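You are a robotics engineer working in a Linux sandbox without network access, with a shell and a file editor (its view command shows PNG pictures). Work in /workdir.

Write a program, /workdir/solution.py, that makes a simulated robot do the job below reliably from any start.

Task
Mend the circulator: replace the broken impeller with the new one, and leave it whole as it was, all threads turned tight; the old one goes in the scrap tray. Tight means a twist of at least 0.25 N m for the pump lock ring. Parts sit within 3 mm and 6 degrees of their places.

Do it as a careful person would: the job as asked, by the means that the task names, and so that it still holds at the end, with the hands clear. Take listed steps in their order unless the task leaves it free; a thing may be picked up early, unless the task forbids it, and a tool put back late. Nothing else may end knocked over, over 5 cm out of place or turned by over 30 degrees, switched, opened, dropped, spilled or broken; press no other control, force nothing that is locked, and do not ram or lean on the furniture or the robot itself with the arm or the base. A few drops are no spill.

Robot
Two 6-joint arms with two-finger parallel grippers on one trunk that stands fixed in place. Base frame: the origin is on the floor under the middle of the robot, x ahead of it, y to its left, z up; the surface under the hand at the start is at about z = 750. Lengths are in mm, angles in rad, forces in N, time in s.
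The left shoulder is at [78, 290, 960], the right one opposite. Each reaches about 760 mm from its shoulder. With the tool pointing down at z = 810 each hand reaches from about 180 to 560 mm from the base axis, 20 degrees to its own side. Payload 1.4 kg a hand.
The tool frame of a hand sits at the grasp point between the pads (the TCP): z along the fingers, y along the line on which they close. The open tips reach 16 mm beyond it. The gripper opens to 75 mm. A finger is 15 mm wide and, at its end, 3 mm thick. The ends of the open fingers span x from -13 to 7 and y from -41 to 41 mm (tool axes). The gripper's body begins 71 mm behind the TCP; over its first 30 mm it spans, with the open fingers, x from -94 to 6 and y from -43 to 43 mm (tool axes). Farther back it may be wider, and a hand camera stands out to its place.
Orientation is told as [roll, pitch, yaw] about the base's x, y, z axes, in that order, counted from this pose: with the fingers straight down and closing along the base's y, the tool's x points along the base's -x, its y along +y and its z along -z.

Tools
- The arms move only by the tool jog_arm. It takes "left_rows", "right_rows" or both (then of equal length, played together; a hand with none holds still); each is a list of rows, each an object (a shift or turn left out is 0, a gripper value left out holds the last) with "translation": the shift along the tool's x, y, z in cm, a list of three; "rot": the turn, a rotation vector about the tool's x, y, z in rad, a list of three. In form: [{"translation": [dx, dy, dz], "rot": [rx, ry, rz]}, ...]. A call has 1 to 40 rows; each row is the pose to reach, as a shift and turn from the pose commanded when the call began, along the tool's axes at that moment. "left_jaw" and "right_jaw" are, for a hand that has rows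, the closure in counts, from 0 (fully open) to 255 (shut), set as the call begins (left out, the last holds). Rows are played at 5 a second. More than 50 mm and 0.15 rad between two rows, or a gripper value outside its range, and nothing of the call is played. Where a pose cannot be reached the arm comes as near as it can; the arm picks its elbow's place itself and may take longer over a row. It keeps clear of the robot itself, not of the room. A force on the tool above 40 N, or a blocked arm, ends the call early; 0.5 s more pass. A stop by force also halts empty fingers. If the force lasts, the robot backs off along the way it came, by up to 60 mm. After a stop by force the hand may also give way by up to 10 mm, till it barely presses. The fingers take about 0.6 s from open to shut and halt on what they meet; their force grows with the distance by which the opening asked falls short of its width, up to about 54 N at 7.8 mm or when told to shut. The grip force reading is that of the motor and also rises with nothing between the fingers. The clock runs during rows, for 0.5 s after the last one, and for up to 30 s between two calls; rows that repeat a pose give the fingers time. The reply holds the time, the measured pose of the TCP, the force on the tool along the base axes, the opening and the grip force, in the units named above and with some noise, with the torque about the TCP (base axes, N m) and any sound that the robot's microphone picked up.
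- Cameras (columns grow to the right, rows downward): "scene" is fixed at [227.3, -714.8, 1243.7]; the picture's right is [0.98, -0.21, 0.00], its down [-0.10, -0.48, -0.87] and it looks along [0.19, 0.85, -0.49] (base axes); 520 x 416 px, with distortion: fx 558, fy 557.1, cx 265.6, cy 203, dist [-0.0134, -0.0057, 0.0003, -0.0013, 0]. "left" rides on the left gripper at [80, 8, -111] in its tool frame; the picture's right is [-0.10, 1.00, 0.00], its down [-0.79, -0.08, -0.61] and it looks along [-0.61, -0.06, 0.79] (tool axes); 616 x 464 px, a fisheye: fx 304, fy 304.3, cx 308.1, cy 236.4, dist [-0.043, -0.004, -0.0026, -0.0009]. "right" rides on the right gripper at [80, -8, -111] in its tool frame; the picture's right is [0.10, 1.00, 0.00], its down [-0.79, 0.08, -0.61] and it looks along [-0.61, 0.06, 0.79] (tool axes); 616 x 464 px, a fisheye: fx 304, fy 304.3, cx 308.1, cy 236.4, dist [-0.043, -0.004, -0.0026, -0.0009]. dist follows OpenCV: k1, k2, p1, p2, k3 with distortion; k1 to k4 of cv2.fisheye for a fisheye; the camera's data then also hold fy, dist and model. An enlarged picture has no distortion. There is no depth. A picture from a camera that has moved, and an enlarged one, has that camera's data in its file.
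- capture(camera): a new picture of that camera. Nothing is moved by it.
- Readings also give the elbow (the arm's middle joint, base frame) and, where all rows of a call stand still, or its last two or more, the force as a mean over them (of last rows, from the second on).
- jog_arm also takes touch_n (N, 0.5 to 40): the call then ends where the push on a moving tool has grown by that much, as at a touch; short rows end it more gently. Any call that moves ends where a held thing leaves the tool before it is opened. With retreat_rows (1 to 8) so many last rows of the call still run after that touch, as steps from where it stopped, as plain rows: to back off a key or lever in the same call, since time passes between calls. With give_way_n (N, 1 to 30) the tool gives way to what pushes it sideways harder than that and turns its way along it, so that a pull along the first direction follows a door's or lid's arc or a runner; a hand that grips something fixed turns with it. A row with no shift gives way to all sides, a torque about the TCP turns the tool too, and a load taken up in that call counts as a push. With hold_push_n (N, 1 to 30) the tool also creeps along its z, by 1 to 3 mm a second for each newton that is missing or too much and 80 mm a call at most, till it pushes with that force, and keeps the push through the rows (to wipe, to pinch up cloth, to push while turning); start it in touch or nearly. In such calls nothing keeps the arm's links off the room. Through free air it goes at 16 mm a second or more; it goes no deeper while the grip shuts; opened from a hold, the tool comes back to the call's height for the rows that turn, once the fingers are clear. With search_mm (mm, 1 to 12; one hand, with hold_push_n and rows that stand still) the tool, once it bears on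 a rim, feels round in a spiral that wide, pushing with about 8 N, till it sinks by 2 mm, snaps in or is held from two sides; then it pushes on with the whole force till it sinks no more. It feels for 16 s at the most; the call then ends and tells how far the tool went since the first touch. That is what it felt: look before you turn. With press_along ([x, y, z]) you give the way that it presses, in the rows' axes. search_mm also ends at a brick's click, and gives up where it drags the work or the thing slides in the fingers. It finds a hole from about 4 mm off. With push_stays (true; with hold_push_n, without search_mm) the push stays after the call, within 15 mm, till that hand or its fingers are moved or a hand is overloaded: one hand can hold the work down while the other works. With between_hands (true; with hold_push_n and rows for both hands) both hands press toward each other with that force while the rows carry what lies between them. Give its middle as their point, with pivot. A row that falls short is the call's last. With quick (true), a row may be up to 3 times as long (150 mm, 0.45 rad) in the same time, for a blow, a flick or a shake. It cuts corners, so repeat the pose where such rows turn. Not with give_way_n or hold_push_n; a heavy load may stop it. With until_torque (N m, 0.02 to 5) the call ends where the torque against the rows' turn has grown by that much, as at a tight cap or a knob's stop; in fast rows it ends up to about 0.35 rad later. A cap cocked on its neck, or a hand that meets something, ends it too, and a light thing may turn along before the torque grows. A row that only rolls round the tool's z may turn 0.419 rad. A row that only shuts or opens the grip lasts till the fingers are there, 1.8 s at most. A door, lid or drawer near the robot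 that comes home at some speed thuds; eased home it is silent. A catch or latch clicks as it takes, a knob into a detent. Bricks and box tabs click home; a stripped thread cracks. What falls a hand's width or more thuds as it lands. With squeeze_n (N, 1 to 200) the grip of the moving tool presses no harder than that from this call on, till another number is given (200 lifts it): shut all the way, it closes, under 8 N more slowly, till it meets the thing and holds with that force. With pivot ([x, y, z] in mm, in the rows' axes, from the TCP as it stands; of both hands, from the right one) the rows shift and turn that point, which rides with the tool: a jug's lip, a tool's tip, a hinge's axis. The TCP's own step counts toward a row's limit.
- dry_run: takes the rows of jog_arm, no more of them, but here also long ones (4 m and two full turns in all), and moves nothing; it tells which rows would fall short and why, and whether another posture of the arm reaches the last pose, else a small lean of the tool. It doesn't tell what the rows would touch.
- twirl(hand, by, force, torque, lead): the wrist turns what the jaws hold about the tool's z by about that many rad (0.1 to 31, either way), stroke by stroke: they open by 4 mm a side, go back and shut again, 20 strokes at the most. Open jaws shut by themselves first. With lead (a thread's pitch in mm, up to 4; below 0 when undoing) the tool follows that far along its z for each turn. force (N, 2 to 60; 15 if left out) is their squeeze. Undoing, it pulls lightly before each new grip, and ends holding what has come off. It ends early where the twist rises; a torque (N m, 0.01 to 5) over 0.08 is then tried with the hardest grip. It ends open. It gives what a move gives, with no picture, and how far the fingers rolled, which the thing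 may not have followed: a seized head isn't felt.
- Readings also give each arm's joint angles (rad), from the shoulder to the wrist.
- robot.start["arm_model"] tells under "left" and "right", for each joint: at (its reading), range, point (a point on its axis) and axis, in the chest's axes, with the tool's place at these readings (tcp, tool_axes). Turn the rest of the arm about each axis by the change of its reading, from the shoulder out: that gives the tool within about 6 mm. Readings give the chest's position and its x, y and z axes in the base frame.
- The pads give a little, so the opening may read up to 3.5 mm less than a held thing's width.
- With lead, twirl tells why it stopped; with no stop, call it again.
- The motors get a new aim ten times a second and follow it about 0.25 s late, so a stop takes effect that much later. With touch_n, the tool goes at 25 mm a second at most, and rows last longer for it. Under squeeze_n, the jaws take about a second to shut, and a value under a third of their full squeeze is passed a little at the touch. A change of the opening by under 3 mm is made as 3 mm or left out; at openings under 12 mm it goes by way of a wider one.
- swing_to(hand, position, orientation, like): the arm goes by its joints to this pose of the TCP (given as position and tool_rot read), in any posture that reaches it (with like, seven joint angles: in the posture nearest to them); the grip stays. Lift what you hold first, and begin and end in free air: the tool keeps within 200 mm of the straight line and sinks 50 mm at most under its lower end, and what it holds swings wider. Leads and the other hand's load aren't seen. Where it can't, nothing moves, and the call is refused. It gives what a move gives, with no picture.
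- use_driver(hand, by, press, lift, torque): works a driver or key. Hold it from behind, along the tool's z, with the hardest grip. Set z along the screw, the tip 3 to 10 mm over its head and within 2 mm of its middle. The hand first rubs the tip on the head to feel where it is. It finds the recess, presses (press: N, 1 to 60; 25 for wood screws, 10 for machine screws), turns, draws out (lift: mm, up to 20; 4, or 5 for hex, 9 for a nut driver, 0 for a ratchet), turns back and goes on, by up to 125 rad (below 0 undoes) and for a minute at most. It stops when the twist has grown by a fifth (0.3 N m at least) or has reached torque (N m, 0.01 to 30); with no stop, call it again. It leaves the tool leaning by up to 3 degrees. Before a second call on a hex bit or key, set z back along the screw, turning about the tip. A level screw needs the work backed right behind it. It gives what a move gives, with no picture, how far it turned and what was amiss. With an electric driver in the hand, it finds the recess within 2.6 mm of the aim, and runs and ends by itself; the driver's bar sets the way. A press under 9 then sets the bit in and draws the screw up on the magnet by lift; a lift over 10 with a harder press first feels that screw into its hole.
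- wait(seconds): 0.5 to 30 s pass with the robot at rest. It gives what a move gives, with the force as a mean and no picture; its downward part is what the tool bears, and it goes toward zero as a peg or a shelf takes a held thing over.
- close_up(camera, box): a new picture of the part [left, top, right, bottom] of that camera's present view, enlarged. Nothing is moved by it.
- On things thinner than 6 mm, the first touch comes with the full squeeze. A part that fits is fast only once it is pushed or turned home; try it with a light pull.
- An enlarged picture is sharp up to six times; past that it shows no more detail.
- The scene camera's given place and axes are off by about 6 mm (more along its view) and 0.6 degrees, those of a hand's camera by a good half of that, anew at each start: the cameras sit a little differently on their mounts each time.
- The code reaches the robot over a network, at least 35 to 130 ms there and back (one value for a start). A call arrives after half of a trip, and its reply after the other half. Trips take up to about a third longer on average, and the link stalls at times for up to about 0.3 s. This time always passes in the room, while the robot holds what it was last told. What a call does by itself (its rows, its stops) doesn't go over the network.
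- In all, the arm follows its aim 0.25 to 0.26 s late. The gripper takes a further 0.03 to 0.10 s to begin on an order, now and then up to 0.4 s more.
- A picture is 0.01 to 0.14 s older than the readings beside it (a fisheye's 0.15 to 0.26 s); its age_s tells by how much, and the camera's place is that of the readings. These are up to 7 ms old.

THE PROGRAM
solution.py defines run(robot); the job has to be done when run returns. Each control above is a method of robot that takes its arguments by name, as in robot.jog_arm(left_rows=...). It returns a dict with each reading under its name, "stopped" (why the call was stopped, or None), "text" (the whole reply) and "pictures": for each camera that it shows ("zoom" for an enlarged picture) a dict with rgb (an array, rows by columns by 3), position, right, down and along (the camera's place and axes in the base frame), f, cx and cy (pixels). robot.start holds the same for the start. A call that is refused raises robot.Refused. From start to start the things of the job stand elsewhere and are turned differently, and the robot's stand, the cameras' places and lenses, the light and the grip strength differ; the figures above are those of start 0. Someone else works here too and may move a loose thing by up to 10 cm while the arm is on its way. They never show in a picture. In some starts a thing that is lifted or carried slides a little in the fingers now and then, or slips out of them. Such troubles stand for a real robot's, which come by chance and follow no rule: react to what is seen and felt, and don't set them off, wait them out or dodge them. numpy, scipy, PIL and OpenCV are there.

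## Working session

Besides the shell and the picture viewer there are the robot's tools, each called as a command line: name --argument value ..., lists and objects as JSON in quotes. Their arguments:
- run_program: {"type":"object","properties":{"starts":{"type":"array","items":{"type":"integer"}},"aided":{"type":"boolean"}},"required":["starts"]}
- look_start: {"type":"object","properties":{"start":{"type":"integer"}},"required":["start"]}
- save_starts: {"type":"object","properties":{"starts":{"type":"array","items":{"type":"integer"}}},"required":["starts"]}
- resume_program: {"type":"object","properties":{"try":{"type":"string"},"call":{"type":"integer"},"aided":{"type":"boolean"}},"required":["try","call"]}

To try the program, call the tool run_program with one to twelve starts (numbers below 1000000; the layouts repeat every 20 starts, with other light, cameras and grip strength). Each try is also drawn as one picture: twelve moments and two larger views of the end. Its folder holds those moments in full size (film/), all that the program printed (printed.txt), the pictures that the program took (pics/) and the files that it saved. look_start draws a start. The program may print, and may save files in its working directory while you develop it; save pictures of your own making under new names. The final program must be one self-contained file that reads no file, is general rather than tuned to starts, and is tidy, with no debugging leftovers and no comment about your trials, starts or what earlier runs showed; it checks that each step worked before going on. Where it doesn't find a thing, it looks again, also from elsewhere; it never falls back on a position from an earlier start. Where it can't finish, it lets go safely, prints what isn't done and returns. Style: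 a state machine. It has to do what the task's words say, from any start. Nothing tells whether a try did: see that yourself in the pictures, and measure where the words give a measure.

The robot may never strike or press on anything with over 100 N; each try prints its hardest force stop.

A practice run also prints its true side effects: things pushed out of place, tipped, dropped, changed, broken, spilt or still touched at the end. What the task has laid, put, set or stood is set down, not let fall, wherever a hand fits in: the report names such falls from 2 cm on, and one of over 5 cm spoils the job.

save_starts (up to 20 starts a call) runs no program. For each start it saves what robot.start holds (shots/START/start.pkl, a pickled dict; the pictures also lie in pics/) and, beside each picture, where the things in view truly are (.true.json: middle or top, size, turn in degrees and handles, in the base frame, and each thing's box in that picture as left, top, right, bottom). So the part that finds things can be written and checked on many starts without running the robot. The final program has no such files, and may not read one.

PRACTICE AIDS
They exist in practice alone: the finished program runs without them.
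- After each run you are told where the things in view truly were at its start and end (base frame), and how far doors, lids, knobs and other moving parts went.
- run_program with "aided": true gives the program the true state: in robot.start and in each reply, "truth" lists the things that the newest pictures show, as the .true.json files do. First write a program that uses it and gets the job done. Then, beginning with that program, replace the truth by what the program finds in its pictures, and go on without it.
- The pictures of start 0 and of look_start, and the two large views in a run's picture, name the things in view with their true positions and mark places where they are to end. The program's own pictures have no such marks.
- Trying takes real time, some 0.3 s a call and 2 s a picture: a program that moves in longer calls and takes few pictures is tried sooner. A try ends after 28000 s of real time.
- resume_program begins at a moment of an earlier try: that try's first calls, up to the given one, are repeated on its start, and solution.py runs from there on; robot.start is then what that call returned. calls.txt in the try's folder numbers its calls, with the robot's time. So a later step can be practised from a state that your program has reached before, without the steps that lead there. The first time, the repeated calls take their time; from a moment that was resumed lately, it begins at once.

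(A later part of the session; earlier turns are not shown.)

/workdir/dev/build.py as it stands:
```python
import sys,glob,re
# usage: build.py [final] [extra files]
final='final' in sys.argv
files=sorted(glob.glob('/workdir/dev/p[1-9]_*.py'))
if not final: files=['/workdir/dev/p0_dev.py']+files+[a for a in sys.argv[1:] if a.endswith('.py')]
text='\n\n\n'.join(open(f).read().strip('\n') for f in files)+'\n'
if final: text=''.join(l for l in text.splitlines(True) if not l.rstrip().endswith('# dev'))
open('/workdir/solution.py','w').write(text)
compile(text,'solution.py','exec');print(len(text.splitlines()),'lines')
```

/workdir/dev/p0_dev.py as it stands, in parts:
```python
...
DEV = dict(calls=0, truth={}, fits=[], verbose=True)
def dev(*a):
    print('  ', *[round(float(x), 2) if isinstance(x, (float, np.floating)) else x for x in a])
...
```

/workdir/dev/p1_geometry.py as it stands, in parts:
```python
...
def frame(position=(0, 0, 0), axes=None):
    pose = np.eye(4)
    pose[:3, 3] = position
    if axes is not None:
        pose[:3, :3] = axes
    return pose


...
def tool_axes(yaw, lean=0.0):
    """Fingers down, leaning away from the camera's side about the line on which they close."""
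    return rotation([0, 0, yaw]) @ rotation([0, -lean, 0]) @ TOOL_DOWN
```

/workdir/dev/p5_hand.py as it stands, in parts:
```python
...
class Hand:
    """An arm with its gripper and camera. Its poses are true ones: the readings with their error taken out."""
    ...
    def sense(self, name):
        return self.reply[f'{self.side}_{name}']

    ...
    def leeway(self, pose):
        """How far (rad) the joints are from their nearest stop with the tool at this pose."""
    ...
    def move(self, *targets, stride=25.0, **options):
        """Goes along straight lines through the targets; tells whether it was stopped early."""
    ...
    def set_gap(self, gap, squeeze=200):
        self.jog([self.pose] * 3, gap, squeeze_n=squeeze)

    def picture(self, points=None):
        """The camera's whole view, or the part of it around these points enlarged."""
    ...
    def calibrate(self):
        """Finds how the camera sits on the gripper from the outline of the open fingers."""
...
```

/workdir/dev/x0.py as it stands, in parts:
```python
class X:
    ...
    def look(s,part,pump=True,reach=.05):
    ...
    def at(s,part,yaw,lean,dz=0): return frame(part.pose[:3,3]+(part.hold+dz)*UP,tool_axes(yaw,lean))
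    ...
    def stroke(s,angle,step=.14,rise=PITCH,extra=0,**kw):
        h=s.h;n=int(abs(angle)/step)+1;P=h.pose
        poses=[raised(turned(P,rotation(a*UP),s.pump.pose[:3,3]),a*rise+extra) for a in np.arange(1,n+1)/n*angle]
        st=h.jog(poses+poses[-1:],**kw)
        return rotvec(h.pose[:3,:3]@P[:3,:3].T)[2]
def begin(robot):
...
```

```bash
cd /workdir; grep -v "truth \[" runs/013_start4/printed.txt | cut -c1-330 | sed 's/left_jaw/jaw/;s/squeeze_n/sq/' > /tmp/o.txt; head -34 /tmp/o.txt; echo ...; tail -32 /tmp/o.txt | head -18; grep "look lock" /tmp/o.txt | cut -c50-120
```

```text
      t162 l 2 {} at [372.01   2.11 870.57] miss [-0.2 -0.8  4.6] [ 0.  -0.6  0. ] F [0.0, -0.3, -0.4] T [0.02, 0.02, -0.01] gap 58.4 lee 0.34
      t163 l 2 {} at [373.8    3.02 861.6 ] miss [1.6 0.1 3.6] [-0.2 -0.2  0.1] F [-0.8, -0.6, 0.6] T [0.01, -0.03, 0.01] gap 58.4 lee 0.34
   look pump 1 0.99 406 [0.05 0.04 0.15 0.   0.   0.  ] changed [-0.63 -0.04  0.53] [ 0.05 -0.11 -0.11]
   look lock ring 2 0.96 172 [0.17 0.11 0.2  0.   0.   0.08] rel pump [ 1.35 -1.06 94.5 ] axis [-0.27  0.18] in tool [ 2.7  -0.78 17.45]
      t164 l 2 {} at [371.88   3.69 853.92] miss [-0.3  0.7 -0.1] [ 0.  -0.2 -0. ] F [-0.9, -0.5, -0.1] T [0.02, -0.02, -0.01] gap 58.4 lee 0.34
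      t165 l 2 {} at [372.18   2.79 852.12] miss [-0.  -0.2  0.1] [-0.  -0.3 -0. ] F [-0.1, 0.3, 0.9] T [0.03, 0.01, 0.0] gap 58.4 lee 0.34
   look pump 3 0.98 390 [0.05 0.04 0.14 0.   0.   0.  ] changed [0.63 1.02 0.05] [-0.11 -0.12  0.05]
   look lock ring 4 0.96 153 [0.17 0.11 0.19 0.   0.   0.08] rel pump [ 0.54 -0.29 84.42] axis [-0.12  0.25] in tool [ 3.   -0.43 17.51]
      t168 l 4 {'touch_n': 4} at [372.32   3.34 846.31] miss [ 0.   0.4 -1.6] [ 0.1  0.4 -0.1] F [-2.1, 0.8, 0.4] T [-0.39, -0.63, -0.02] gap 58.4 lee 0.34 stopped in row 4 (left hand): the force on the tool changed by as much as was asked; the commanded pose now lies on the row's line, as far along as th
   look pump 5 0.97 365 [0.06 0.05 0.13 0.   0.   0.  ] changed [-0.18  0.17 -0.46] [-0.35  0.    0.02]
   look lock ring 6 0.97 140 [0.16 0.11 0.2  0.01 0.01 0.08] rel pump [-0.19 -0.23 78.19] axis [-0.24 -0.42] in tool [ 2.59 -0.36 17.49]
      t169 l 3 {'touch_n': 4} at [372.44   3.91 845.53] miss [0.  0.8 3.6] [ 0.3 -0.2  0.1] F [-2.9, 0.9, 0.3] T [-0.28, -0.64, 0.06] gap 58.4 lee 0.34
   look pump 7 0.98 364 [0.06 0.05 0.13 0.   0.   0.  ] changed [-0.49 -0.65  0.36] [ 0.06  0.02 -0.11]
   look lock ring 8 0.97 139 [0.17 0.12 0.2  0.01 0.01 0.08] rel pump [-0.2  -0.21 78.18] axis [-0.28 -0.37] in tool [ 2.26 -0.42 17.59]
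      t174 l 17 {'until_torque': 0.3} at [370.67   3.23 845.2 ] miss [-2.3 -2.1  0.2] [ 0.1 -0.2  0.1] F [-1.9, -2.0, 3.0] T [0.38, -0.72, 0.05] gap 58.4 lee 0.49
   total -2.2
   look pump 9 0.95 438 [0.06 0.05 0.14 0.   0.   0.  ] changed [ 1.21  1.71 -0.31] [-0.41  0.11  0.35]
   look lock ring 10 0.88 127 [0.18 0.13 0.22 0.01 0.01 0.08] rel pump [-0.1   0.15 77.34] axis [-0.24  0.3 ] in tool [ 2.11  0.68 17.45]
      t176 l 3 {'sq': 200, 'jaw': 0} at [372.98   6.65 843.46] miss [ 1.1  1.7 -1.4] [0.  0.2 0.3] F [-0.1, 0.2, 1.3] T [0.05, 0.0, 0.05] gap 75.0 lee 0.49
   look pump 11 0.95 442 [0.06 0.05 0.14 0.   0.   0.  ] changed [ 0.46  0.02 -0.16] [0.01 0.08 0.05]
   look lock ring 12 0.93 152 [0.16 0.11 0.18 0.01 0.01 0.08] rel pump [-0.07  0.13 77.32] axis [-0.19  0.41] in tool [ 0.75 -1.32 16.11]
      t181 l 17 {} at [371.29   1.97 841.79] miss [ 0.7 -0.8 -1.5] [-0.6  0.4 -0.4] F [-1.4, 1.2, -0.7] T [-0.02, 0.0, 0.01] gap 75.0 lee 0.34
      t182 l 2 {} at [373.25   4.96 847.5 ] miss [0.3 0.8 0.7] [-0.1 -0.1  0.1] F [-1.1, 1.7, -0.7] T [-0.05, 0.0, -0.01] gap 75.0 lee 0.33
      t183 l 3 {'sq': 200, 'jaw': 255} at [373.35   5.46 847.18] miss [ 0.1  0.5 -0.3] [ 0.1  0.2 -0.1] F [-1.5, 2.0, -0.5] T [-0.38, -0.43, 0.01] gap 58.4 lee 0.34
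      t187 l 17 {'until_torque': 0.3} at [372.74   3.24 846.5 ] miss [-1.2  0.4  0.2] [ 0.6 -0.3  0.4] F [-2.9, 0.5, 0.2] T [0.13, -0.63, 0.06] gap 58.4 lee 0.50
   total -4.39
      t189 l 3 {'sq': 200, 'jaw': 0} at [373.73   2.43 846.44] miss [ 1.  -0.8 -0.1] [-0.1 -0.4 -0.4] F [-0.2, -0.7, -0.8] T [0.0, -0.02, 0.01] gap 75.0 lee 0.50
   look pump 13 0.97 444 [0.05 0.05 0.14 0.   0.   0.  ] changed [ 0.08  0.19 -0.09] [-0.03 -0.02 -0.03]
   look lock ring 14 0.94 153 [0.15 0.11 0.18 0.01 0.01 0.08] rel pump [-0.09  0.09 76.39] axis [-0.15  0.41] in tool [ 5.57 -0.62 19.22]
      t193 l 17 {} at [374.01   5.19 846.39] miss [ 0.4 -0.3  0. ] [-0.4  0.2 -0.3] F [0.0, 0.3, 0.6] T [0.03, 0.02, 0.01] gap 75.0 lee 0.35
      t194 l 3 {'sq': 200, 'jaw': 255} at [373.41   5.69 845.87] miss [-0.6  0.5 -0.5] [0.2 0.3 0.2] F [-0.7, -0.2, 0.2] T [-0.07, -0.08, 0.03] gap 58.4 lee 0.34
      t199 l 17 {'until_torque': 0.3} at [372.53   4.42 845.53] miss [-1.6  1.8  0.5] [0.6 0.1 0.3] F [-0.4, -0.6, 1.5] T [0.03, -0.29, 0.03] gap 58.2 lee 0.50
   total -6.59
      t200 l 3 {'sq': 200, 'jaw': 0} at [373.73   4.12 845.13] miss [ 1.2 -0.3 -0.4] [-0.3 -0.2  0.1] F [-0.3, -0.6, 0.4] T [-0.01, 0.01, 0.0] gap 75.0 lee 0.50
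...
   look lock ring 24 0.96 153 [0.16 0.11 0.18 0.01 0.01 0.08] rel pump [-0.07  0.16 72.02] axis [-0.13  0.28] in tool [ 2.81  0.1  18.8 ]
      t257 l 17 {} at [372.98   2.18 841.23] miss [ 0.2 -0.7  0.2] [-0.7  0.1 -0.7] F [0.3, -0.6, -0.4] T [0.01, -0.01, 0.0] gap 75.0 lee 0.34
      t258 l 2 {} at [371.91   4.67 838.56] miss [-1.   0.5 -3. ] [0.4 0.5 0.1] F [0.7, -0.8, 0.3] T [0.0, 0.02, -0.01] gap 75.0 lee 0.33
      t259 l 2 {} at [373.31   4.36 840.2 ] miss [ 0.4  0.2 -1.3] [ 0.2 -0.   0. ] F [0.4, 0.1, 0.0] T [0.03, -0.01, -0.02] gap 75.0 lee 0.33
      t260 l 3 {'sq': 200, 'jaw': 255} at [372.3    4.77 840.46] miss [-1.   0.4  0.3] [-0.1  0.2  0. ] F [-0.8, 0.7, 0.1] T [-0.01, -0.02, -0.04] gap 58.4 lee 0.33
      t264 l 17 {'until_torque': 0.3} at [372.29   5.54 839.72] miss [-1.7  1.4  0.1] [ 1.  -0.2  0.5] F [-1.4, -0.3, -0.2] T [0.09, -0.35, 0.05] gap 58.4 lee 0.51
   total -17.56
      t266 l 3 {'sq': 200, 'jaw': 0} at [374.37   4.25 840.57] miss [ 2.1 -1.3  0.8] [-0.6  0.1 -0. ] F [-0.1, 0.7, -0.6] T [0.04, 0.02, 0.0] gap 75.0 lee 0.50
   look pump 25 0.98 437 [0.05 0.05 0.14 0.   0.   0.  ] changed [-0.18 -0.2  -0.14] [-0.02  0.03 -0.03]
   look lock ring 26 0.89 141 [0.16 0.11 0.18 0.01 0.01 0.08] rel pump [-0.09  0.13 71.15] axis [-0.15  0.32] in tool [ 4.23 -1.31 18.81]
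      t270 l 17 {} at [374.17   3.25 843.48] miss [ 1.9 -1.7  3. ] [-1.2 -0.8 -0.6] F [-0.3, -0.3, -0.6] T [0.01, -0.06, 0.01] gap 75.0 lee 0.34
      t272 l 2 {} at [372.     5.47 840.2 ] miss [-0.9  1.3 -0.5] [-0.1  0.5  0. ] F [-1.3, -0.2, 0.3] T [-0.02, 0.02, 0.0] gap 75.0 lee 0.34
      t273 l 3 {'sq': 200, 'jaw': 255} at [372.72   5.06 840.17] miss [ 0.7 -0.4 -0. ] [ 0.4 -0.4  0.1] F [-2.4, 1.1, 1.3] T [-0.37, -0.61, -0.03] gap 58.4 lee 0.33
      t279 l 38 {'until_torque': 0.3} at [373.24   4.29 839.89] miss [-0.8  0.7  0.6] [ 0.5 -0.2 46. ] F [1.9, -0.9, -0.4] T [0.09, 0.06, -0.05] gap 58.4 lee 0.50 stopped in row 25 (left hand): the torque grew by the amount asked; the commanded pose is now the measured one
   total -18.95
   look pump 27 1.0 399 [0.04 0.06 0.11 0.   0.   0.  ] changed [-0.56 -0.22  0.19] [ 0.16  0.19 -0.11]
   look lock ring 28 0.91 125 [0.16 0.09 0.19 0.   0.   0.08] rel pump [ 0.    0.03 70.69] axis [-0.21  0.06] in tool [ 3.45 -0.18 19.08]
   [0.02, 0.01, -0.03]
 0.   0.08] rel pump [ 1.35 -1.06 94.5 ] axis [-0.27  0.18] in tool [ 2
 0.   0.08] rel pump [ 0.54 -0.29 84.42] axis [-0.12  0.25] in tool [ 3
 0.01 0.08] rel pump [-0.19 -0.23 78.19] axis [-0.24 -0.42] in tool [ 2
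 0.01 0.08] rel pump [-0.2  -0.21 78.18] axis [-0.28 -0.37] in tool [ 2
1 0.01 0.08] rel pump [-0.1   0.15 77.34] axis [-0.24  0.3 ] in tool [ 
1 0.01 0.08] rel pump [-0.07  0.13 77.32] axis [-0.19  0.41] in tool [ 
1 0.01 0.08] rel pump [-0.09  0.09 76.39] axis [-0.15  0.41] in tool [ 
1 0.01 0.08] rel pump [-0.16  0.12 75.56] axis [-0.14  0.3 ] in tool [ 
1 0.01 0.08] rel pump [-0.14  0.18 74.67] axis [-0.11  0.29] in tool [ 
1 0.01 0.08] rel pump [-0.09  0.04 73.69] axis [-0.21  0.46] in tool [ 
1 0.01 0.08] rel pump [-0.06  0.1  72.84] axis [-0.2   0.24] in tool [ 
1 0.01 0.08] rel pump [-0.07  0.16 72.02] axis [-0.13  0.28] in tool [ 
1 0.01 0.08] rel pump [-0.09  0.13 71.15] axis [-0.15  0.32] in tool [ 
  0.   0.08] rel pump [ 0.    0.03 70.69] axis [-0.21  0.06] in tool [ 
  0.   0.08] rel pump [-0.01  0.05 70.58] axis [-0.25  0.13] in tool [ 
1 0.   0.08] rel pump [-0.14  0.08 70.69] axis [-0.11  0.08] in tool [1
```

```bash
cd /workdir; cat > dev/x4.py <<'EOF'
def run(robot):
    s=begin(robot);h=s.h;ring=s.ring;lean=.2;y0,y1=-1.2,.9
    h.move(s.at(ring,y1,lean,50));s.look(ring,reach=.14)
    h.move(s.at(ring,y1,lean,25));h.move(s.at(ring,y1,lean,12));h.move(s.at(ring,y1,lean,2));s.look(ring)
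    h.set_gap(0);total=0
    for j in range(26):
        total+=s.stroke(-.05,.025);dev('total',total,'Tz',h.sense('torque')[2])
        if j%6==5: s.look(ring)
    h.set_gap(75);s.look(ring)
EOF
python3 dev/build.py dev/x0.py dev/x4.py
```

```text
648 lines
```

run_program --starts '[4,15,26]' --aided true

```text
start 4: the program ran to its end; ended at 57 s after 42 calls; force stops 0; side effects: none; picture: runs/014_start4/film.png
truly, at the start (base frame, mm): circulator motor middle [373.0, 4.0, 792.0], turned -97.0 degrees; new impeller middle [374.0, 192.0, 772.0], turned -93.0 degrees; pump cover middle [373.0, 4.0, 841.0], turned -97.0 degrees; pump lock ring middle [373.0, 4.0, 828.0], turned -97.0 degrees; scrap top [420.0, -193.0, 754.0], turned -82.0 degrees; impeller board middle [374.0, 192.0, 755.0], turned -93.0 degrees; scrap tray middle [420.0, -193.0, 764.0], turned -82.0 degrees; circulator leaflet middle [632.0, 67.0, 883.0], turned -88.0 degrees
truly, at the end (base frame, mm): circulator motor middle [370.0, 6.0, 792.0], turned -116.0 degrees; new impeller middle [374.0, 192.0, 772.0], turned -93.0 degrees; pump cover middle [370.0, 6.0, 841.0], turned -118.0 degrees; pump lock ring middle [370.0, 6.0, 828.0], turned -128.0 degrees; broken impeller middle [370.0, 6.0, 828.0], turned -116.0 degrees; scrap top [420.0, -193.0, 754.0], turned -82.0 degrees; scrap tray middle [420.0, -193.0, 764.0], turned -82.0 degrees; impeller board middle [374.0, 192.0, 755.0], turned -93.0 degrees; circulator leaflet middle [632.0, 67.0, 883.0], turned -88.0 degrees; carrot top middle [818.0, -153.0, 762.0], turned -60.0 degrees; pizza box left lid wing middle [479.0, 28.0, 401.0], turned to 0.0 degrees (shut 90.0, open 0.0)
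truly, parts that move: pizza box left lid wing turns from 90 (shut) to 0 (open) degrees: 0 at the start, 0 to 0 on the way, 0 at the end
T [0.23, 0.0, 1.04] gap 57.8 lee 0.50
   total -0.83 Tz 1.04
      t45 l 4 {} at [379.69   6.16 840.35] miss [0.7 0.4 0.2] [ 0.1 -0.2 -0.4] F [-0.6, -0.9, 1.4] T [-0.11, 0.06, 0.91] gap 57.8 lee 0.49
   total -0.89 Tz 0.91
      t46 l 4 {} at [381.51   5.47 840.64] miss [ 1.7 -0.4  0.3] [ 0.2 -0.5 -2. ] F [0.4, 0.3, 0.0] T [-0.05, -0.01, 0.62] gap 57.1 lee 0.49
   total -0.97 Tz 0.62
      t48 l 4 {} at [387.94   4.26 841.15] miss [ 6.4 -0.8  0.5] [ 0.5 -1.4 -2.6] F [3.1, 0.0, 1.5] T [-0.27, 0.05, 0.21] gap 51.9 lee 0.48
   total -1.07 Tz 0.21
      t49 l 4 {} at [388.15   3.82 840.95] miss [ 0.2  0.3 -0.2] [-0.1 -0.1  1.4] F [1.3, -1.8, 1.2] T [-0.16, -0.01, 0.42] gap 51.4 lee 0.48
   total -1.09 Tz 0.42
      t51 l 4 {} at [407.38   5.37 844.77] miss [19.3  2.3  3.8] [ 1.  -4.5 -2. ] F [-0.6, 0.0, -0.1] T [0.0, -0.05, 0.02] gap 0.0 lee 0.48 stopped in row 4 (left hand): the held thing left the tool; the commanded pose is now the measured one
   total -1.18 Tz 0.02
   look pump 11 0.9 334 [0.03 0.04 0.09 0.   0.   0.  ] changed [ 2.92  4.71 -0.58] [0.1  0.24 2.52]
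   look lock ring 12 0.94 143 [0.05 0.08 0.11 0.   0.   0.08] rel pump [ 0.32 -0.15 70.52] axis [ 0.14 -0.14] in tool [42.55 -4.54 11.67]
      truth [('rculator motor', [370.0, 6.0, 792.0], -116.0, 0), ('new impeller', [374.0, 192.0, 772.0], -93.0, 0), ('pump cover', [370.0, 6.0, 841.0], -118.0, 0), ('pump lock ring', [370.0, 6.0, 828.0], -128.0, 0), ('roken impeller', [370.0, 6.0, 828.0], -116.0, 0)]
      t53 l 4 {} at [407.72   7.96 844.08] miss [-2.8 -0.3 -0.1] [-0.4  0.7 -0.1] F [1.1, -1.2, -0.1] T [0.0, -0.01, 0.01] gap 0.0 lee 0.48
   total -1.23 Tz 0.01
      t55 l 4 {} at [407.37   7.25 844.41] miss [-0.5  1.   0.4] [ 0.3 -0.   0.4] F [-2.5, 2.2, -0.7] T [-0.02, -0.01, 0.01] gap 0.0 lee 0.48
   total -1.27 Tz 0.01
      t56 l 3 {'squeeze_n': 200, 'left_jaw': 0} at [407.01   6.27 843.87] miss [-0.4 -1.  -0.5] [-0.3  0.1 -0.5] F [0.2, 0.2, 0.6] T [-0.03, -0.02, -0.01] gap 74.8 lee 0.48
   look pump 13 0.84 337 [0.04 0.04 0.1  0.   0.   0.  ] changed [-0.28 -0.66 -0.39] [-0.01  0.57 -0.19]
   look lock ring 14 0.96 148 [0.05 0.08 0.11 0.   0.   0.08] rel pump [ 0.45 -0.3  70.56] axis [ 0.35 -0.24] in tool [38.06 -3.81 13.17]
      truth [('rculator motor', [370.0, 6.0, 792.0], -116.0, 0), ('new impeller', [374.0, 192.0, 772.0], -93.0, 0), ('pump cover', [370.0, 6.0, 841.0], -118.0, 0), ('pump lock ring', [370.0, 6.0, 828.0], -128.0, 0), ('roken impeller', [370.0, 6.0, 828.0], -116.0, 0)]

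start 15: the program ran to its end; ended at 53 s after 42 calls; force stops 0; side effects: none; picture: runs/014_start15/film.png
truly, at the start (base frame, mm): circulator motor middle [333.0, -15.0, 792.0], turned -93.0 degrees; new impeller middle [453.0, 146.0, 772.0], turned -35.0 degrees; pump cover middle [333.0, -15.0, 841.0], turned -93.0 degrees; pump lock ring middle [333.0, -15.0, 828.0], turned -93.0 degrees; scrap top [369.0, -198.0, 754.0], turned -92.0 degrees; scrap tray middle [369.0, -198.0, 764.0], turned -92.0 degrees; impeller board middle [430.0, 166.0, 755.0], turned -84.0 degrees; circulator leaflet middle [675.0, 13.0, 883.0], turned -95.0 degrees
truly, at the end (base frame, mm): circulator motor middle [335.0, -10.0, 792.0], turned -140.0 degrees; new impeller middle [453.0, 146.0, 772.0], turned -35.0 degrees; pump cover middle [335.0, -10.0, 841.0], turned -143.0 degrees; pump lock ring middle [335.0, -10.0, 828.0], turned -154.0 degrees; scrap top [369.0, -198.0, 754.0], turned -92.0 degrees; scrap tray middle [369.0, -198.0, 764.0], turned -92.0 degrees; impeller board middle [430.0, 166.0, 755.0], turned -84.0 degrees; circulator leaflet middle [675.0, 13.0, 883.0], turned -95.0 degrees
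3.0, -15.0, 828.0], -93.0, 0)]
      t42 l 4 {} at [332.62 -12.88 842.09] miss [-0.   0.4  0. ] [ 0.1  0.  -0. ] F [-0.5, 0.3, -0.2] T [-0.12, 0.14, 0.91] gap 58.0 lee 0.58
   total -0.84 Tz 0.91
      t43 l 4 {} at [332.68 -12.87 842.15] miss [-0.  -0.   0.1] [ 0.  -0.1  0.1] F [-0.3, -0.7, 1.4] T [0.2, 0.09, 0.95] gap 58.0 lee 0.58
   total -0.88 Tz 0.95
      t44 l 4 {} at [332.96 -13.16 842.29] miss [ 0.2 -0.3  0.2] [-0.1 -0.  -0.1] F [-1.0, 1.1, 0.9] T [0.01, 0.07, 0.92] gap 58.0 lee 0.58
   total -0.94 Tz 0.92
      t46 l 4 {} at [333.42 -13.05 842.36] miss [0.4 0.1 0.1] [ 0.  -0.   0.2] F [-1.8, 1.3, 1.2] T [-0.23, 0.09, 0.94] gap 58.0 lee 0.58
   total -0.98 Tz 0.94
      t47 l 4 {} at [333.88 -13.24 842.42] miss [ 0.4 -0.2  0.1] [ 0.  -0.  -0.3] F [-2.0, 1.2, 0.7] T [-0.23, 0.13, 0.93] gap 58.0 lee 0.58
   total -1.04 Tz 0.93
      t48 l 4 {} at [334.25 -13.3  842.67] miss [ 0.3 -0.   0.3] [-0.  -0.2 -0.2] F [0.2, 1.8, 1.2] T [-0.4, 0.2, 0.83] gap 58.0 lee 0.58
   total -1.09 Tz 0.83
   look pump 11 0.06 24 [0.2  0.3  0.46 0.01 0.01 0.  ] changed [0. 0. 0.] [0. 0. 0.]
   look lock ring 12 0.89 120 [0.06 0.15 0.17 0.   0.   0.08] rel pump [ 0.19  2.01 71.51] axis [-0.1  -0.05] in tool [ 4.75  0.07 20.65]
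      truth [('rculator motor', [334.0, -11.0, 792.0], -137.0, 0), ('new impeller', [453.0, 146.0, 772.0], -35.0, 0), ('pump cover', [335.0, -11.0, 841.0], -139.0, 0), ('pump lock ring', [334.0, -11.0, 828.0], -150.0, 0), ('roken impeller', [333.0, -15.0, 828.0], -93.0, 0)]
      t50 l 4 {} at [334.42 -13.1  842.62] miss [ 0.1  0.3 -0. ] [0.  0.  0.4] F [-0.9, 0.4, 0.8] T [-0.22, 0.08, 0.92] gap 58.0 lee 0.58
   total -1.14 Tz 0.92
      t52 l 4 {} at [334.51 -13.19 842.53] miss [-0.  -0.  -0.1] [-0.1  0.   0.7] F [-0.7, 0.5, 1.0] T [-0.2, 0.14, 1.06] gap 58.0 lee 0.58
   total -1.17 Tz 1.06
      t53 l 3 {'squeeze_n': 200, 'left_jaw': 0} at [334.46 -13.35 842.54] miss [-0.  -0.2  0. ] [ 0.6 -0.7 -6.7] F [-0.6, -0.4, 1.3] T [-0.02, 0.0, 0.01] gap 74.9 lee 0.58
   look pump 13 0.07 29 [0.25 0.44 0.56 0.02 0.01 0.01] changed [0. 0. 0.] [0. 0. 0.]
   look lock ring 14 0.93 147 [0.07 0.15 0.16 0.   0.   0.08] rel pump [ 0.12  2.18 71.48] axis [0.03 0.2 ] in tool [ 5.25 -0.31 20.44]
      truth [('rculator motor', [335.0, -10.0, 792.0], -140.0, 0), ('new impeller', [453.0, 146.0, 772.0], -35.0, 0), ('pump cover', [335.0, -10.0, 841.0], -143.0, 0), ('pump lock ring', [335.0, -10.0, 828.0], -154.0, 0), ('roken impeller', [333.0, -15.0, 828.0], -93.0, 0)]

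start 26: the program ran to its end; ended at 56 s after 42 calls; force stops 0; side effects: none; picture: runs/014_start26/film.png
truly, at the start (base frame, mm): circulator motor middle [424.0, -1.0, 792.0], turned -97.0 degrees; new impeller middle [373.0, 179.0, 772.0], turned -132.0 degrees; pump cover middle [424.0, -1.0, 841.0], turned -97.0 degrees; pump lock ring middle [424.0, -1.0, 828.0], turned -97.0 degrees; scrap top [315.0, -186.0, 754.0], turned -82.0 degrees; scrap tray middle [315.0, -186.0, 764.0], turned -82.0 degrees; impeller board middle [362.0, 160.0, 755.0], turned -97.0 degrees; circulator leaflet middle [626.0, 55.0, 883.0], turned -89.0 degrees
truly, at the end (base frame, mm): circulator motor middle [436.0, 3.0, 792.0], turned -143.0 degrees; new impeller middle [373.0, 179.0, 772.0], turned -132.0 degrees; pump cover middle [436.0, 3.0, 841.0], turned -145.0 degrees; pump lock ring middle [436.0, 3.0, 828.0], turned -156.0 degrees; scrap top [315.0, -186.0, 754.0], turned -82.0 degrees; impeller board middle [362.0, 160.0, 755.0], turned -97.0 degrees; circulator leaflet middle [626.0, 55.0, 883.0], turned -89.0 degrees; scrap tray middle [315.0, -186.0, 764.0], turned -82.0 degrees; scrap saucer middle [840.0, -140.0, 760.0], turned 90.0 degrees
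 ('roken impeller', [424.0, -1.0, 828.0], -97.0, 0)]
      t44 l 4 {} at [429.57   1.73 837.34] miss [0.6 0.1 0.2] [ 0.2 -0.1 -0.7] F [-1.6, 2.1, -0.5] T [-0.45, -0.05, 0.77] gap 58.0 lee 0.30
   total -0.85 Tz 0.77
      t45 l 4 {} at [429.77   1.93 837.41] miss [0.1 0.5 0.1] [-0.1  0.2  0.5] F [1.0, -0.5, 0.2] T [-0.15, -0.01, 0.86] gap 58.0 lee 0.30
   total -0.89 Tz 0.86
      t47 l 4 {} at [430.16   1.83 837.43] miss [0.3 0.2 0. ] [ 0.  -0.2  0.3] F [1.5, -0.8, 1.1] T [0.33, 0.09, 0.98] gap 58.0 lee 0.30
   total -0.94 Tz 0.98
      t48 l 4 {} at [430.56   1.83 837.22] miss [ 0.3  0.3 -0.2] [-0.  -0.  -0.3] F [1.2, 1.3, 0.6] T [-0.39, -0.02, 0.85] gap 58.0 lee 0.30
   total -0.99 Tz 0.85
      t49 l 4 {} at [431.76   1.53 837.33] miss [1.1 0.  0.1] [ 0.  -0.1  0.4] F [1.2, 1.2, 1.7] T [-0.23, -0.13, 0.95] gap 58.0 lee 0.29
   total -1.03 Tz 0.95
      t51 l 4 {} at [432.95   0.83 837.52] miss [ 1.1 -0.3  0.2] [-0.   0.  -0.9] F [0.2, 1.8, 0.0] T [-0.35, 0.0, 0.78] gap 58.0 lee 0.28
   total -1.1 Tz 0.78
   look pump 11 0.03 12 [0.28 0.44 0.54 0.02 0.01 0.01] changed [0. 0. 0.] [0. 0. 0.]
   look lock ring 12 0.79 55 [0.09 0.34 0.32 0.01 0.01 0.08] rel pump [ 9.86  2.02 70.27] axis [-0.07 -0.01] in tool [ 2.64  0.44 17.06]
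      truth [('rculator motor', [435.0, 4.0, 792.0], -138.0, 0), ('new impeller', [373.0, 179.0, 772.0], -132.0, 0), ('pump cover', [435.0, 4.0, 841.0], -141.0, 0), ('pump lock ring', [435.0, 4.0, 828.0], -151.0, 0), ('roken impeller', [424.0, -1.0, 828.0], -97.0, 0)]
      t53 l 4 {} at [433.15   0.63 837.5 ] miss [0.1 0.2 0. ] [0.  0.  0.7] F [-0.2, 1.3, 0.1] T [-0.09, -0.01, 0.9] gap 58.0 lee 0.28
   total -1.13 Tz 0.9
      t54 l 4 {} at [433.55   0.54 837.33] miss [ 0.3  0.4 -0.2] [-0.  -0.2  0. ] F [1.6, 1.2, 1.3] T [-0.31, 0.08, 0.95] gap 58.0 lee 0.28
   total -1.18 Tz 0.95
      t56 l 3 {'squeeze_n': 200, 'left_jaw': 0} at [429.12  -2.76 837.41] miss [-4.4 -3.3  0.1] [ 0.8 -0.  -6.2] F [0.9, -0.9, 0.3] T [0.04, -0.03, 0.01] gap 75.0 lee 0.28
   look pump 13 0.04 18 [0.28 0.67 0.86 0.03 0.01 0.01] changed [0. 0. 0.] [0. 0. 0.]
   look lock ring 14 0.76 74 [0.09 0.27 0.23 0.01 0.01 0.08] rel pump [10.97  2.11 69.92] axis [-0.03 -0.1 ] in tool [-0.54  5.52 18.01]
      truth [('rculator motor', [436.0, 3.0, 792.0], -143.0, 0), ('new impeller', [373.0, 179.0, 772.0], -132.0, 0), ('pump cover', [436.0, 3.0, 841.0], -145.0, 0), ('pump lock ring', [436.0, 3.0, 828.0], -156.0, 0), ('roken impeller', [424.0, -1.0, 828.0], -97.0, 0)]
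```

```bash
cd /workdir; for d in runs/014*; do echo $d; grep "total" $d/printed.txt | awk '{printf "%s:%s ",$2,$4}'; echo; grep -i "sound\|crack\|stopped" $d/printed.txt | cut -c1-300; grep -o "pump lock ring[^)]*)" $d/printed.txt | tr '\n' ' '; grep -o "motor[^)]*)" $d/printed.txt | tail -1; grep "look lock" $d/printed.txt | cut -c55-130; done
```

```text
runs/014_start15
-0.02:0.32 -0.05:0.39 -0.09:0.58 -0.12:0.66 -0.16:0.82 -0.2:0.88 -0.25:0.87 -0.29:0.93 -0.34:0.94 -0.4:0.91 -0.45:0.9 -0.49:0.88 -0.55:0.91 -0.58:1.04 -0.64:0.94 -0.7:0.77 -0.74:0.93 -0.78:0.98 -0.84:0.91 -0.88:0.95 -0.94:0.92 -0.98:0.94 -1.04:0.93 -1.09:0.83 -1.14:0.92 -1.17:1.06 
pump lock ring', [333.0, -15.0, 828.0], -93.0, 0) pump lock ring', [333.0, -15.0, 828.0], -93.0, 0) pump lock ring', [334.0, -14.0, 828.0], -103.0, 0) pump lock ring', [332.0, -13.0, 828.0], -117.0, 0) pump lock ring', [333.0, -12.0, 828.0], -133.0, 0) pump lock ring', [334.0, -11.0, 828.0], -150.0, 0) pump lock ring', [335.0, -10.0, 828.0], -154.0, 0) motor', [335.0, -10.0, 792.0], -140.0, 0)
 0.08] rel pump [-0.24 -0.18 70.53] axis [-0.07 -0.07] in tool [29.45 -7.86 
 0.08] rel pump [ 0.01 -0.01 70.75] axis [-0.09 -0.03] in tool [ 4.09 -0.99 
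 0.08] rel pump [ 0.06  0.03 70.58] axis [-0.01 -0.01] in tool [ 3.63 -0.3  
 0.08] rel pump [-1.51  0.49 71.  ] axis [ 0.04 -0.05] in tool [ 4.16  0.08 
  0.08] rel pump [-1.35  1.74 71.13] axis [-0.05 -0.03] in tool [ 4.41  0.1 
  0.08] rel pump [ 0.19  2.01 71.51] axis [-0.1  -0.05] in tool [ 4.75  0.07
  0.08] rel pump [ 0.12  2.18 71.48] axis [0.03 0.2 ] in tool [ 5.25 -0.31 2
runs/014_start26
-0.02:0.27 -0.06:0.37 -0.09:0.6 -0.12:0.76 -0.16:0.84 -0.21:0.76 -0.25:0.92 -0.3:0.93 -0.35:1.1 -0.39:0.99 -0.45:0.9 -0.5:0.82 -0.57:0.6 -0.6:0.84 -0.64:0.92 -0.69:0.93 -0.74:0.9 -0.79:0.92 -0.85:0.77 -0.89:0.86 -0.94:0.98 -0.99:0.85 -1.03:0.95 -1.1:0.78 -1.13:0.9 -1.18:0.95 
pump lock ring', [424.0, -1.0, 828.0], -97.0, 0) pump lock ring', [424.0, -1.0, 828.0], -97.0, 0) pump lock ring', [424.0, 0.0, 828.0], -106.0, 0) pump lock ring', [427.0, 2.0, 828.0], -121.0, 0) pump lock ring', [431.0, 4.0, 828.0], -136.0, 0) pump lock ring', [435.0, 4.0, 828.0], -151.0, 0) pump lock ring', [436.0, 3.0, 828.0], -156.0, 0) motor', [436.0, 3.0, 792.0], -143.0, 0)
 0.08] rel pump [ 0.43  0.24 70.49] axis [0.41 0.38] in tool [ 5.79  5.12 74
 0.08] rel pump [-0.01  0.19 70.59] axis [-0.14  0.12] in tool [ 2.33 -0.53 
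 0.08] rel pump [-0.16  0.06 70.67] axis [-0.07  0.15] in tool [ 1.89  0.2  
 0.08] rel pump [ 2.07  1.66 70.54] axis [0.09 0.27] in tool [ 2.58  0.08 16
 0.08] rel pump [ 5.42  2.75 70.32] axis [0.07 0.29] in tool [ 2.84 -0.03 16
 0.08] rel pump [ 9.86  2.02 70.27] axis [-0.07 -0.01] in tool [ 2.64  0.44 
 0.08] rel pump [10.97  2.11 69.92] axis [-0.03 -0.1 ] in tool [-0.54  5.52 
runs/014_start4
-0.01:0.24 -0.05:0.36 -0.09:0.55 -0.12:0.68 -0.16:0.78 -0.2:0.89 -0.25:0.88 -0.31:0.79 -0.35:0.8 -0.39:0.9 -0.45:0.92 -0.5:0.88 -0.55:0.96 -0.6:0.83 -0.65:0.91 -0.69:0.94 -0.76:0.73 -0.79:0.91 -0.83:1.04 -0.89:0.91 -0.97:0.62 -1.07:0.21 -1.09:0.42 -1.18:0.02 -1.23:0.01 -1.27:0.01 
      t51 l 4 {} at [407.38   5.37 844.77] miss [19.3  2.3  3.8] [ 1.  -4.5 -2. ] F [-0.6, 0.0, -0.1] T [0.0, -0.05, 0.02] gap 0.0 lee 0.48 stopped in row 4 (left hand): the held thing left the tool; the commanded pose is now the measured one
pump lock ring', [373.0, 4.0, 828.0], -97.0, 0) pump lock ring', [373.0, 4.0, 828.0], -97.0, 0) pump lock ring', [373.0, 4.0, 828.0], -106.0, 0) pump lock ring', [371.0, 4.0, 828.0], -116.0, 0) pump lock ring', [369.0, 5.0, 828.0], -125.0, 0) pump lock ring', [370.0, 6.0, 828.0], -128.0, 0) pump lock ring', [370.0, 6.0, 828.0], -128.0, 0) motor', [370.0, 6.0, 792.0], -116.0, 0)
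 0.08] rel pump [-0.2  -0.22 70.51] axis [-0.11 -0.07] in tool [15.44  0.87 
 0.08] rel pump [-0.21 -0.13 70.41] axis [-0.48 -0.33] in tool [ 2.49  0.22 
 0.08] rel pump [-0.01  0.09 70.71] axis [0.04 0.03] in tool [ 3.44 -0.63 19
 0.08] rel pump [-0.03 -0.07 70.72] axis [ 0.14 -0.1 ] in tool [ 5.39 -0.32 
  0.08] rel pump [-0.2  -0.32 70.62] axis [-0.44 -0.21] in tool [ 9.51 -0.03
  0.08] rel pump [ 0.32 -0.15 70.52] axis [ 0.14 -0.14] in tool [42.55 -4.54
  0.08] rel pump [ 0.45 -0.3  70.56] axis [ 0.35 -0.24] in tool [38.06 -3.81
```

```bash
cd /workdir; for d in runs/014_start4 runs/014_start15 runs/014_start26 runs/013_start4 runs/012_start4 runs/011_start4; do echo $d; ls -l --time-style=full-iso $d $d/pics $d/film | awk '{print $7,$9}' | grep -v "^ " | sort | sed -n '1p;2p;$p' ; done; nproc; uptime; ps aux --sort=-%cpu | head -5 | cut -c1-200
```

```text
runs/014_start4
00:00:00.000000000 000_left.json
00:00:00.000000000 000_left.png
11:56:38.991265466 film
runs/014_start15
00:00:00.000000000 000_left.json
00:00:00.000000000 000_left.png
11:56:46.547265714 film
runs/014_start26
00:00:00.000000000 000_left.json
00:00:00.000000000 000_left.png
11:56:44.815265658 film
runs/013_start4
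00:00:00.000000000 00_0s.png
00:00:00.000000000 01_16s.png
11:50:04.983252521 film
runs/012_start4
00:00:00.000000000 000_left.json
00:00:00.000000000 000_left.png
11:34:02.915220914 film
runs/011_start4
00:00:00.000000000 000_left.json
00:00:00.000000000 000_left.png
11:29:46.027212474 film
2
 11:57:11 up  1:53,  0 users,  load average: 0.03, 0.02, 0.00
USER       PID %CPU %MEM    VSZ   RSS TTY      STAT START   TIME COMMAND
root         1  0.3  0.3  66848 12844 ?        S<Ll 10:03   0:23 /process_api --firecracker-init --addr 0.0.0.0:2024 --max-ws-buffer-size 32768 --block-local-connections --log-vsock-port 5002 --contro
root      2321  0.3  0.0      0     0 ?        I    11:49   0:01 [kdamond.0]
root      2328  0.0  0.0      0     0 ?        I    11:50   0:00 [kworker/1:1-events]
```

```bash
cd /workdir; cat > dev/x5.py <<'EOF'
import time
def run(robot):
    DEV['verbose']=False
    t0=time.time();print('wall',time.strftime('%H:%M:%S'))
    H=[Hand(robot,'left'),Hand(robot,'right')]
    for h,sg in zip(H,(1,-1)):
        h.calibrate();print(time.time()-t0)
        h.move(frame([300,140*sg,1000],tool_axes(0,.35)));print(time.time()-t0,h.reply['t'],h.leeway(h.pose))
        h.picture();print(time.time()-t0)
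        h.calibrate()
        h.move(frame([250,330*sg,980],tool_axes(0,.1)));print(time.time()-t0,h.reply['t'],h.leeway(h.pose),h.sense('joint angles'))
        h.calibrate();h.picture()
    print('wall',time.strftime('%H:%M:%S'))
EOF
python3 dev/build.py dev/x5.py
```

```text
586 lines
```

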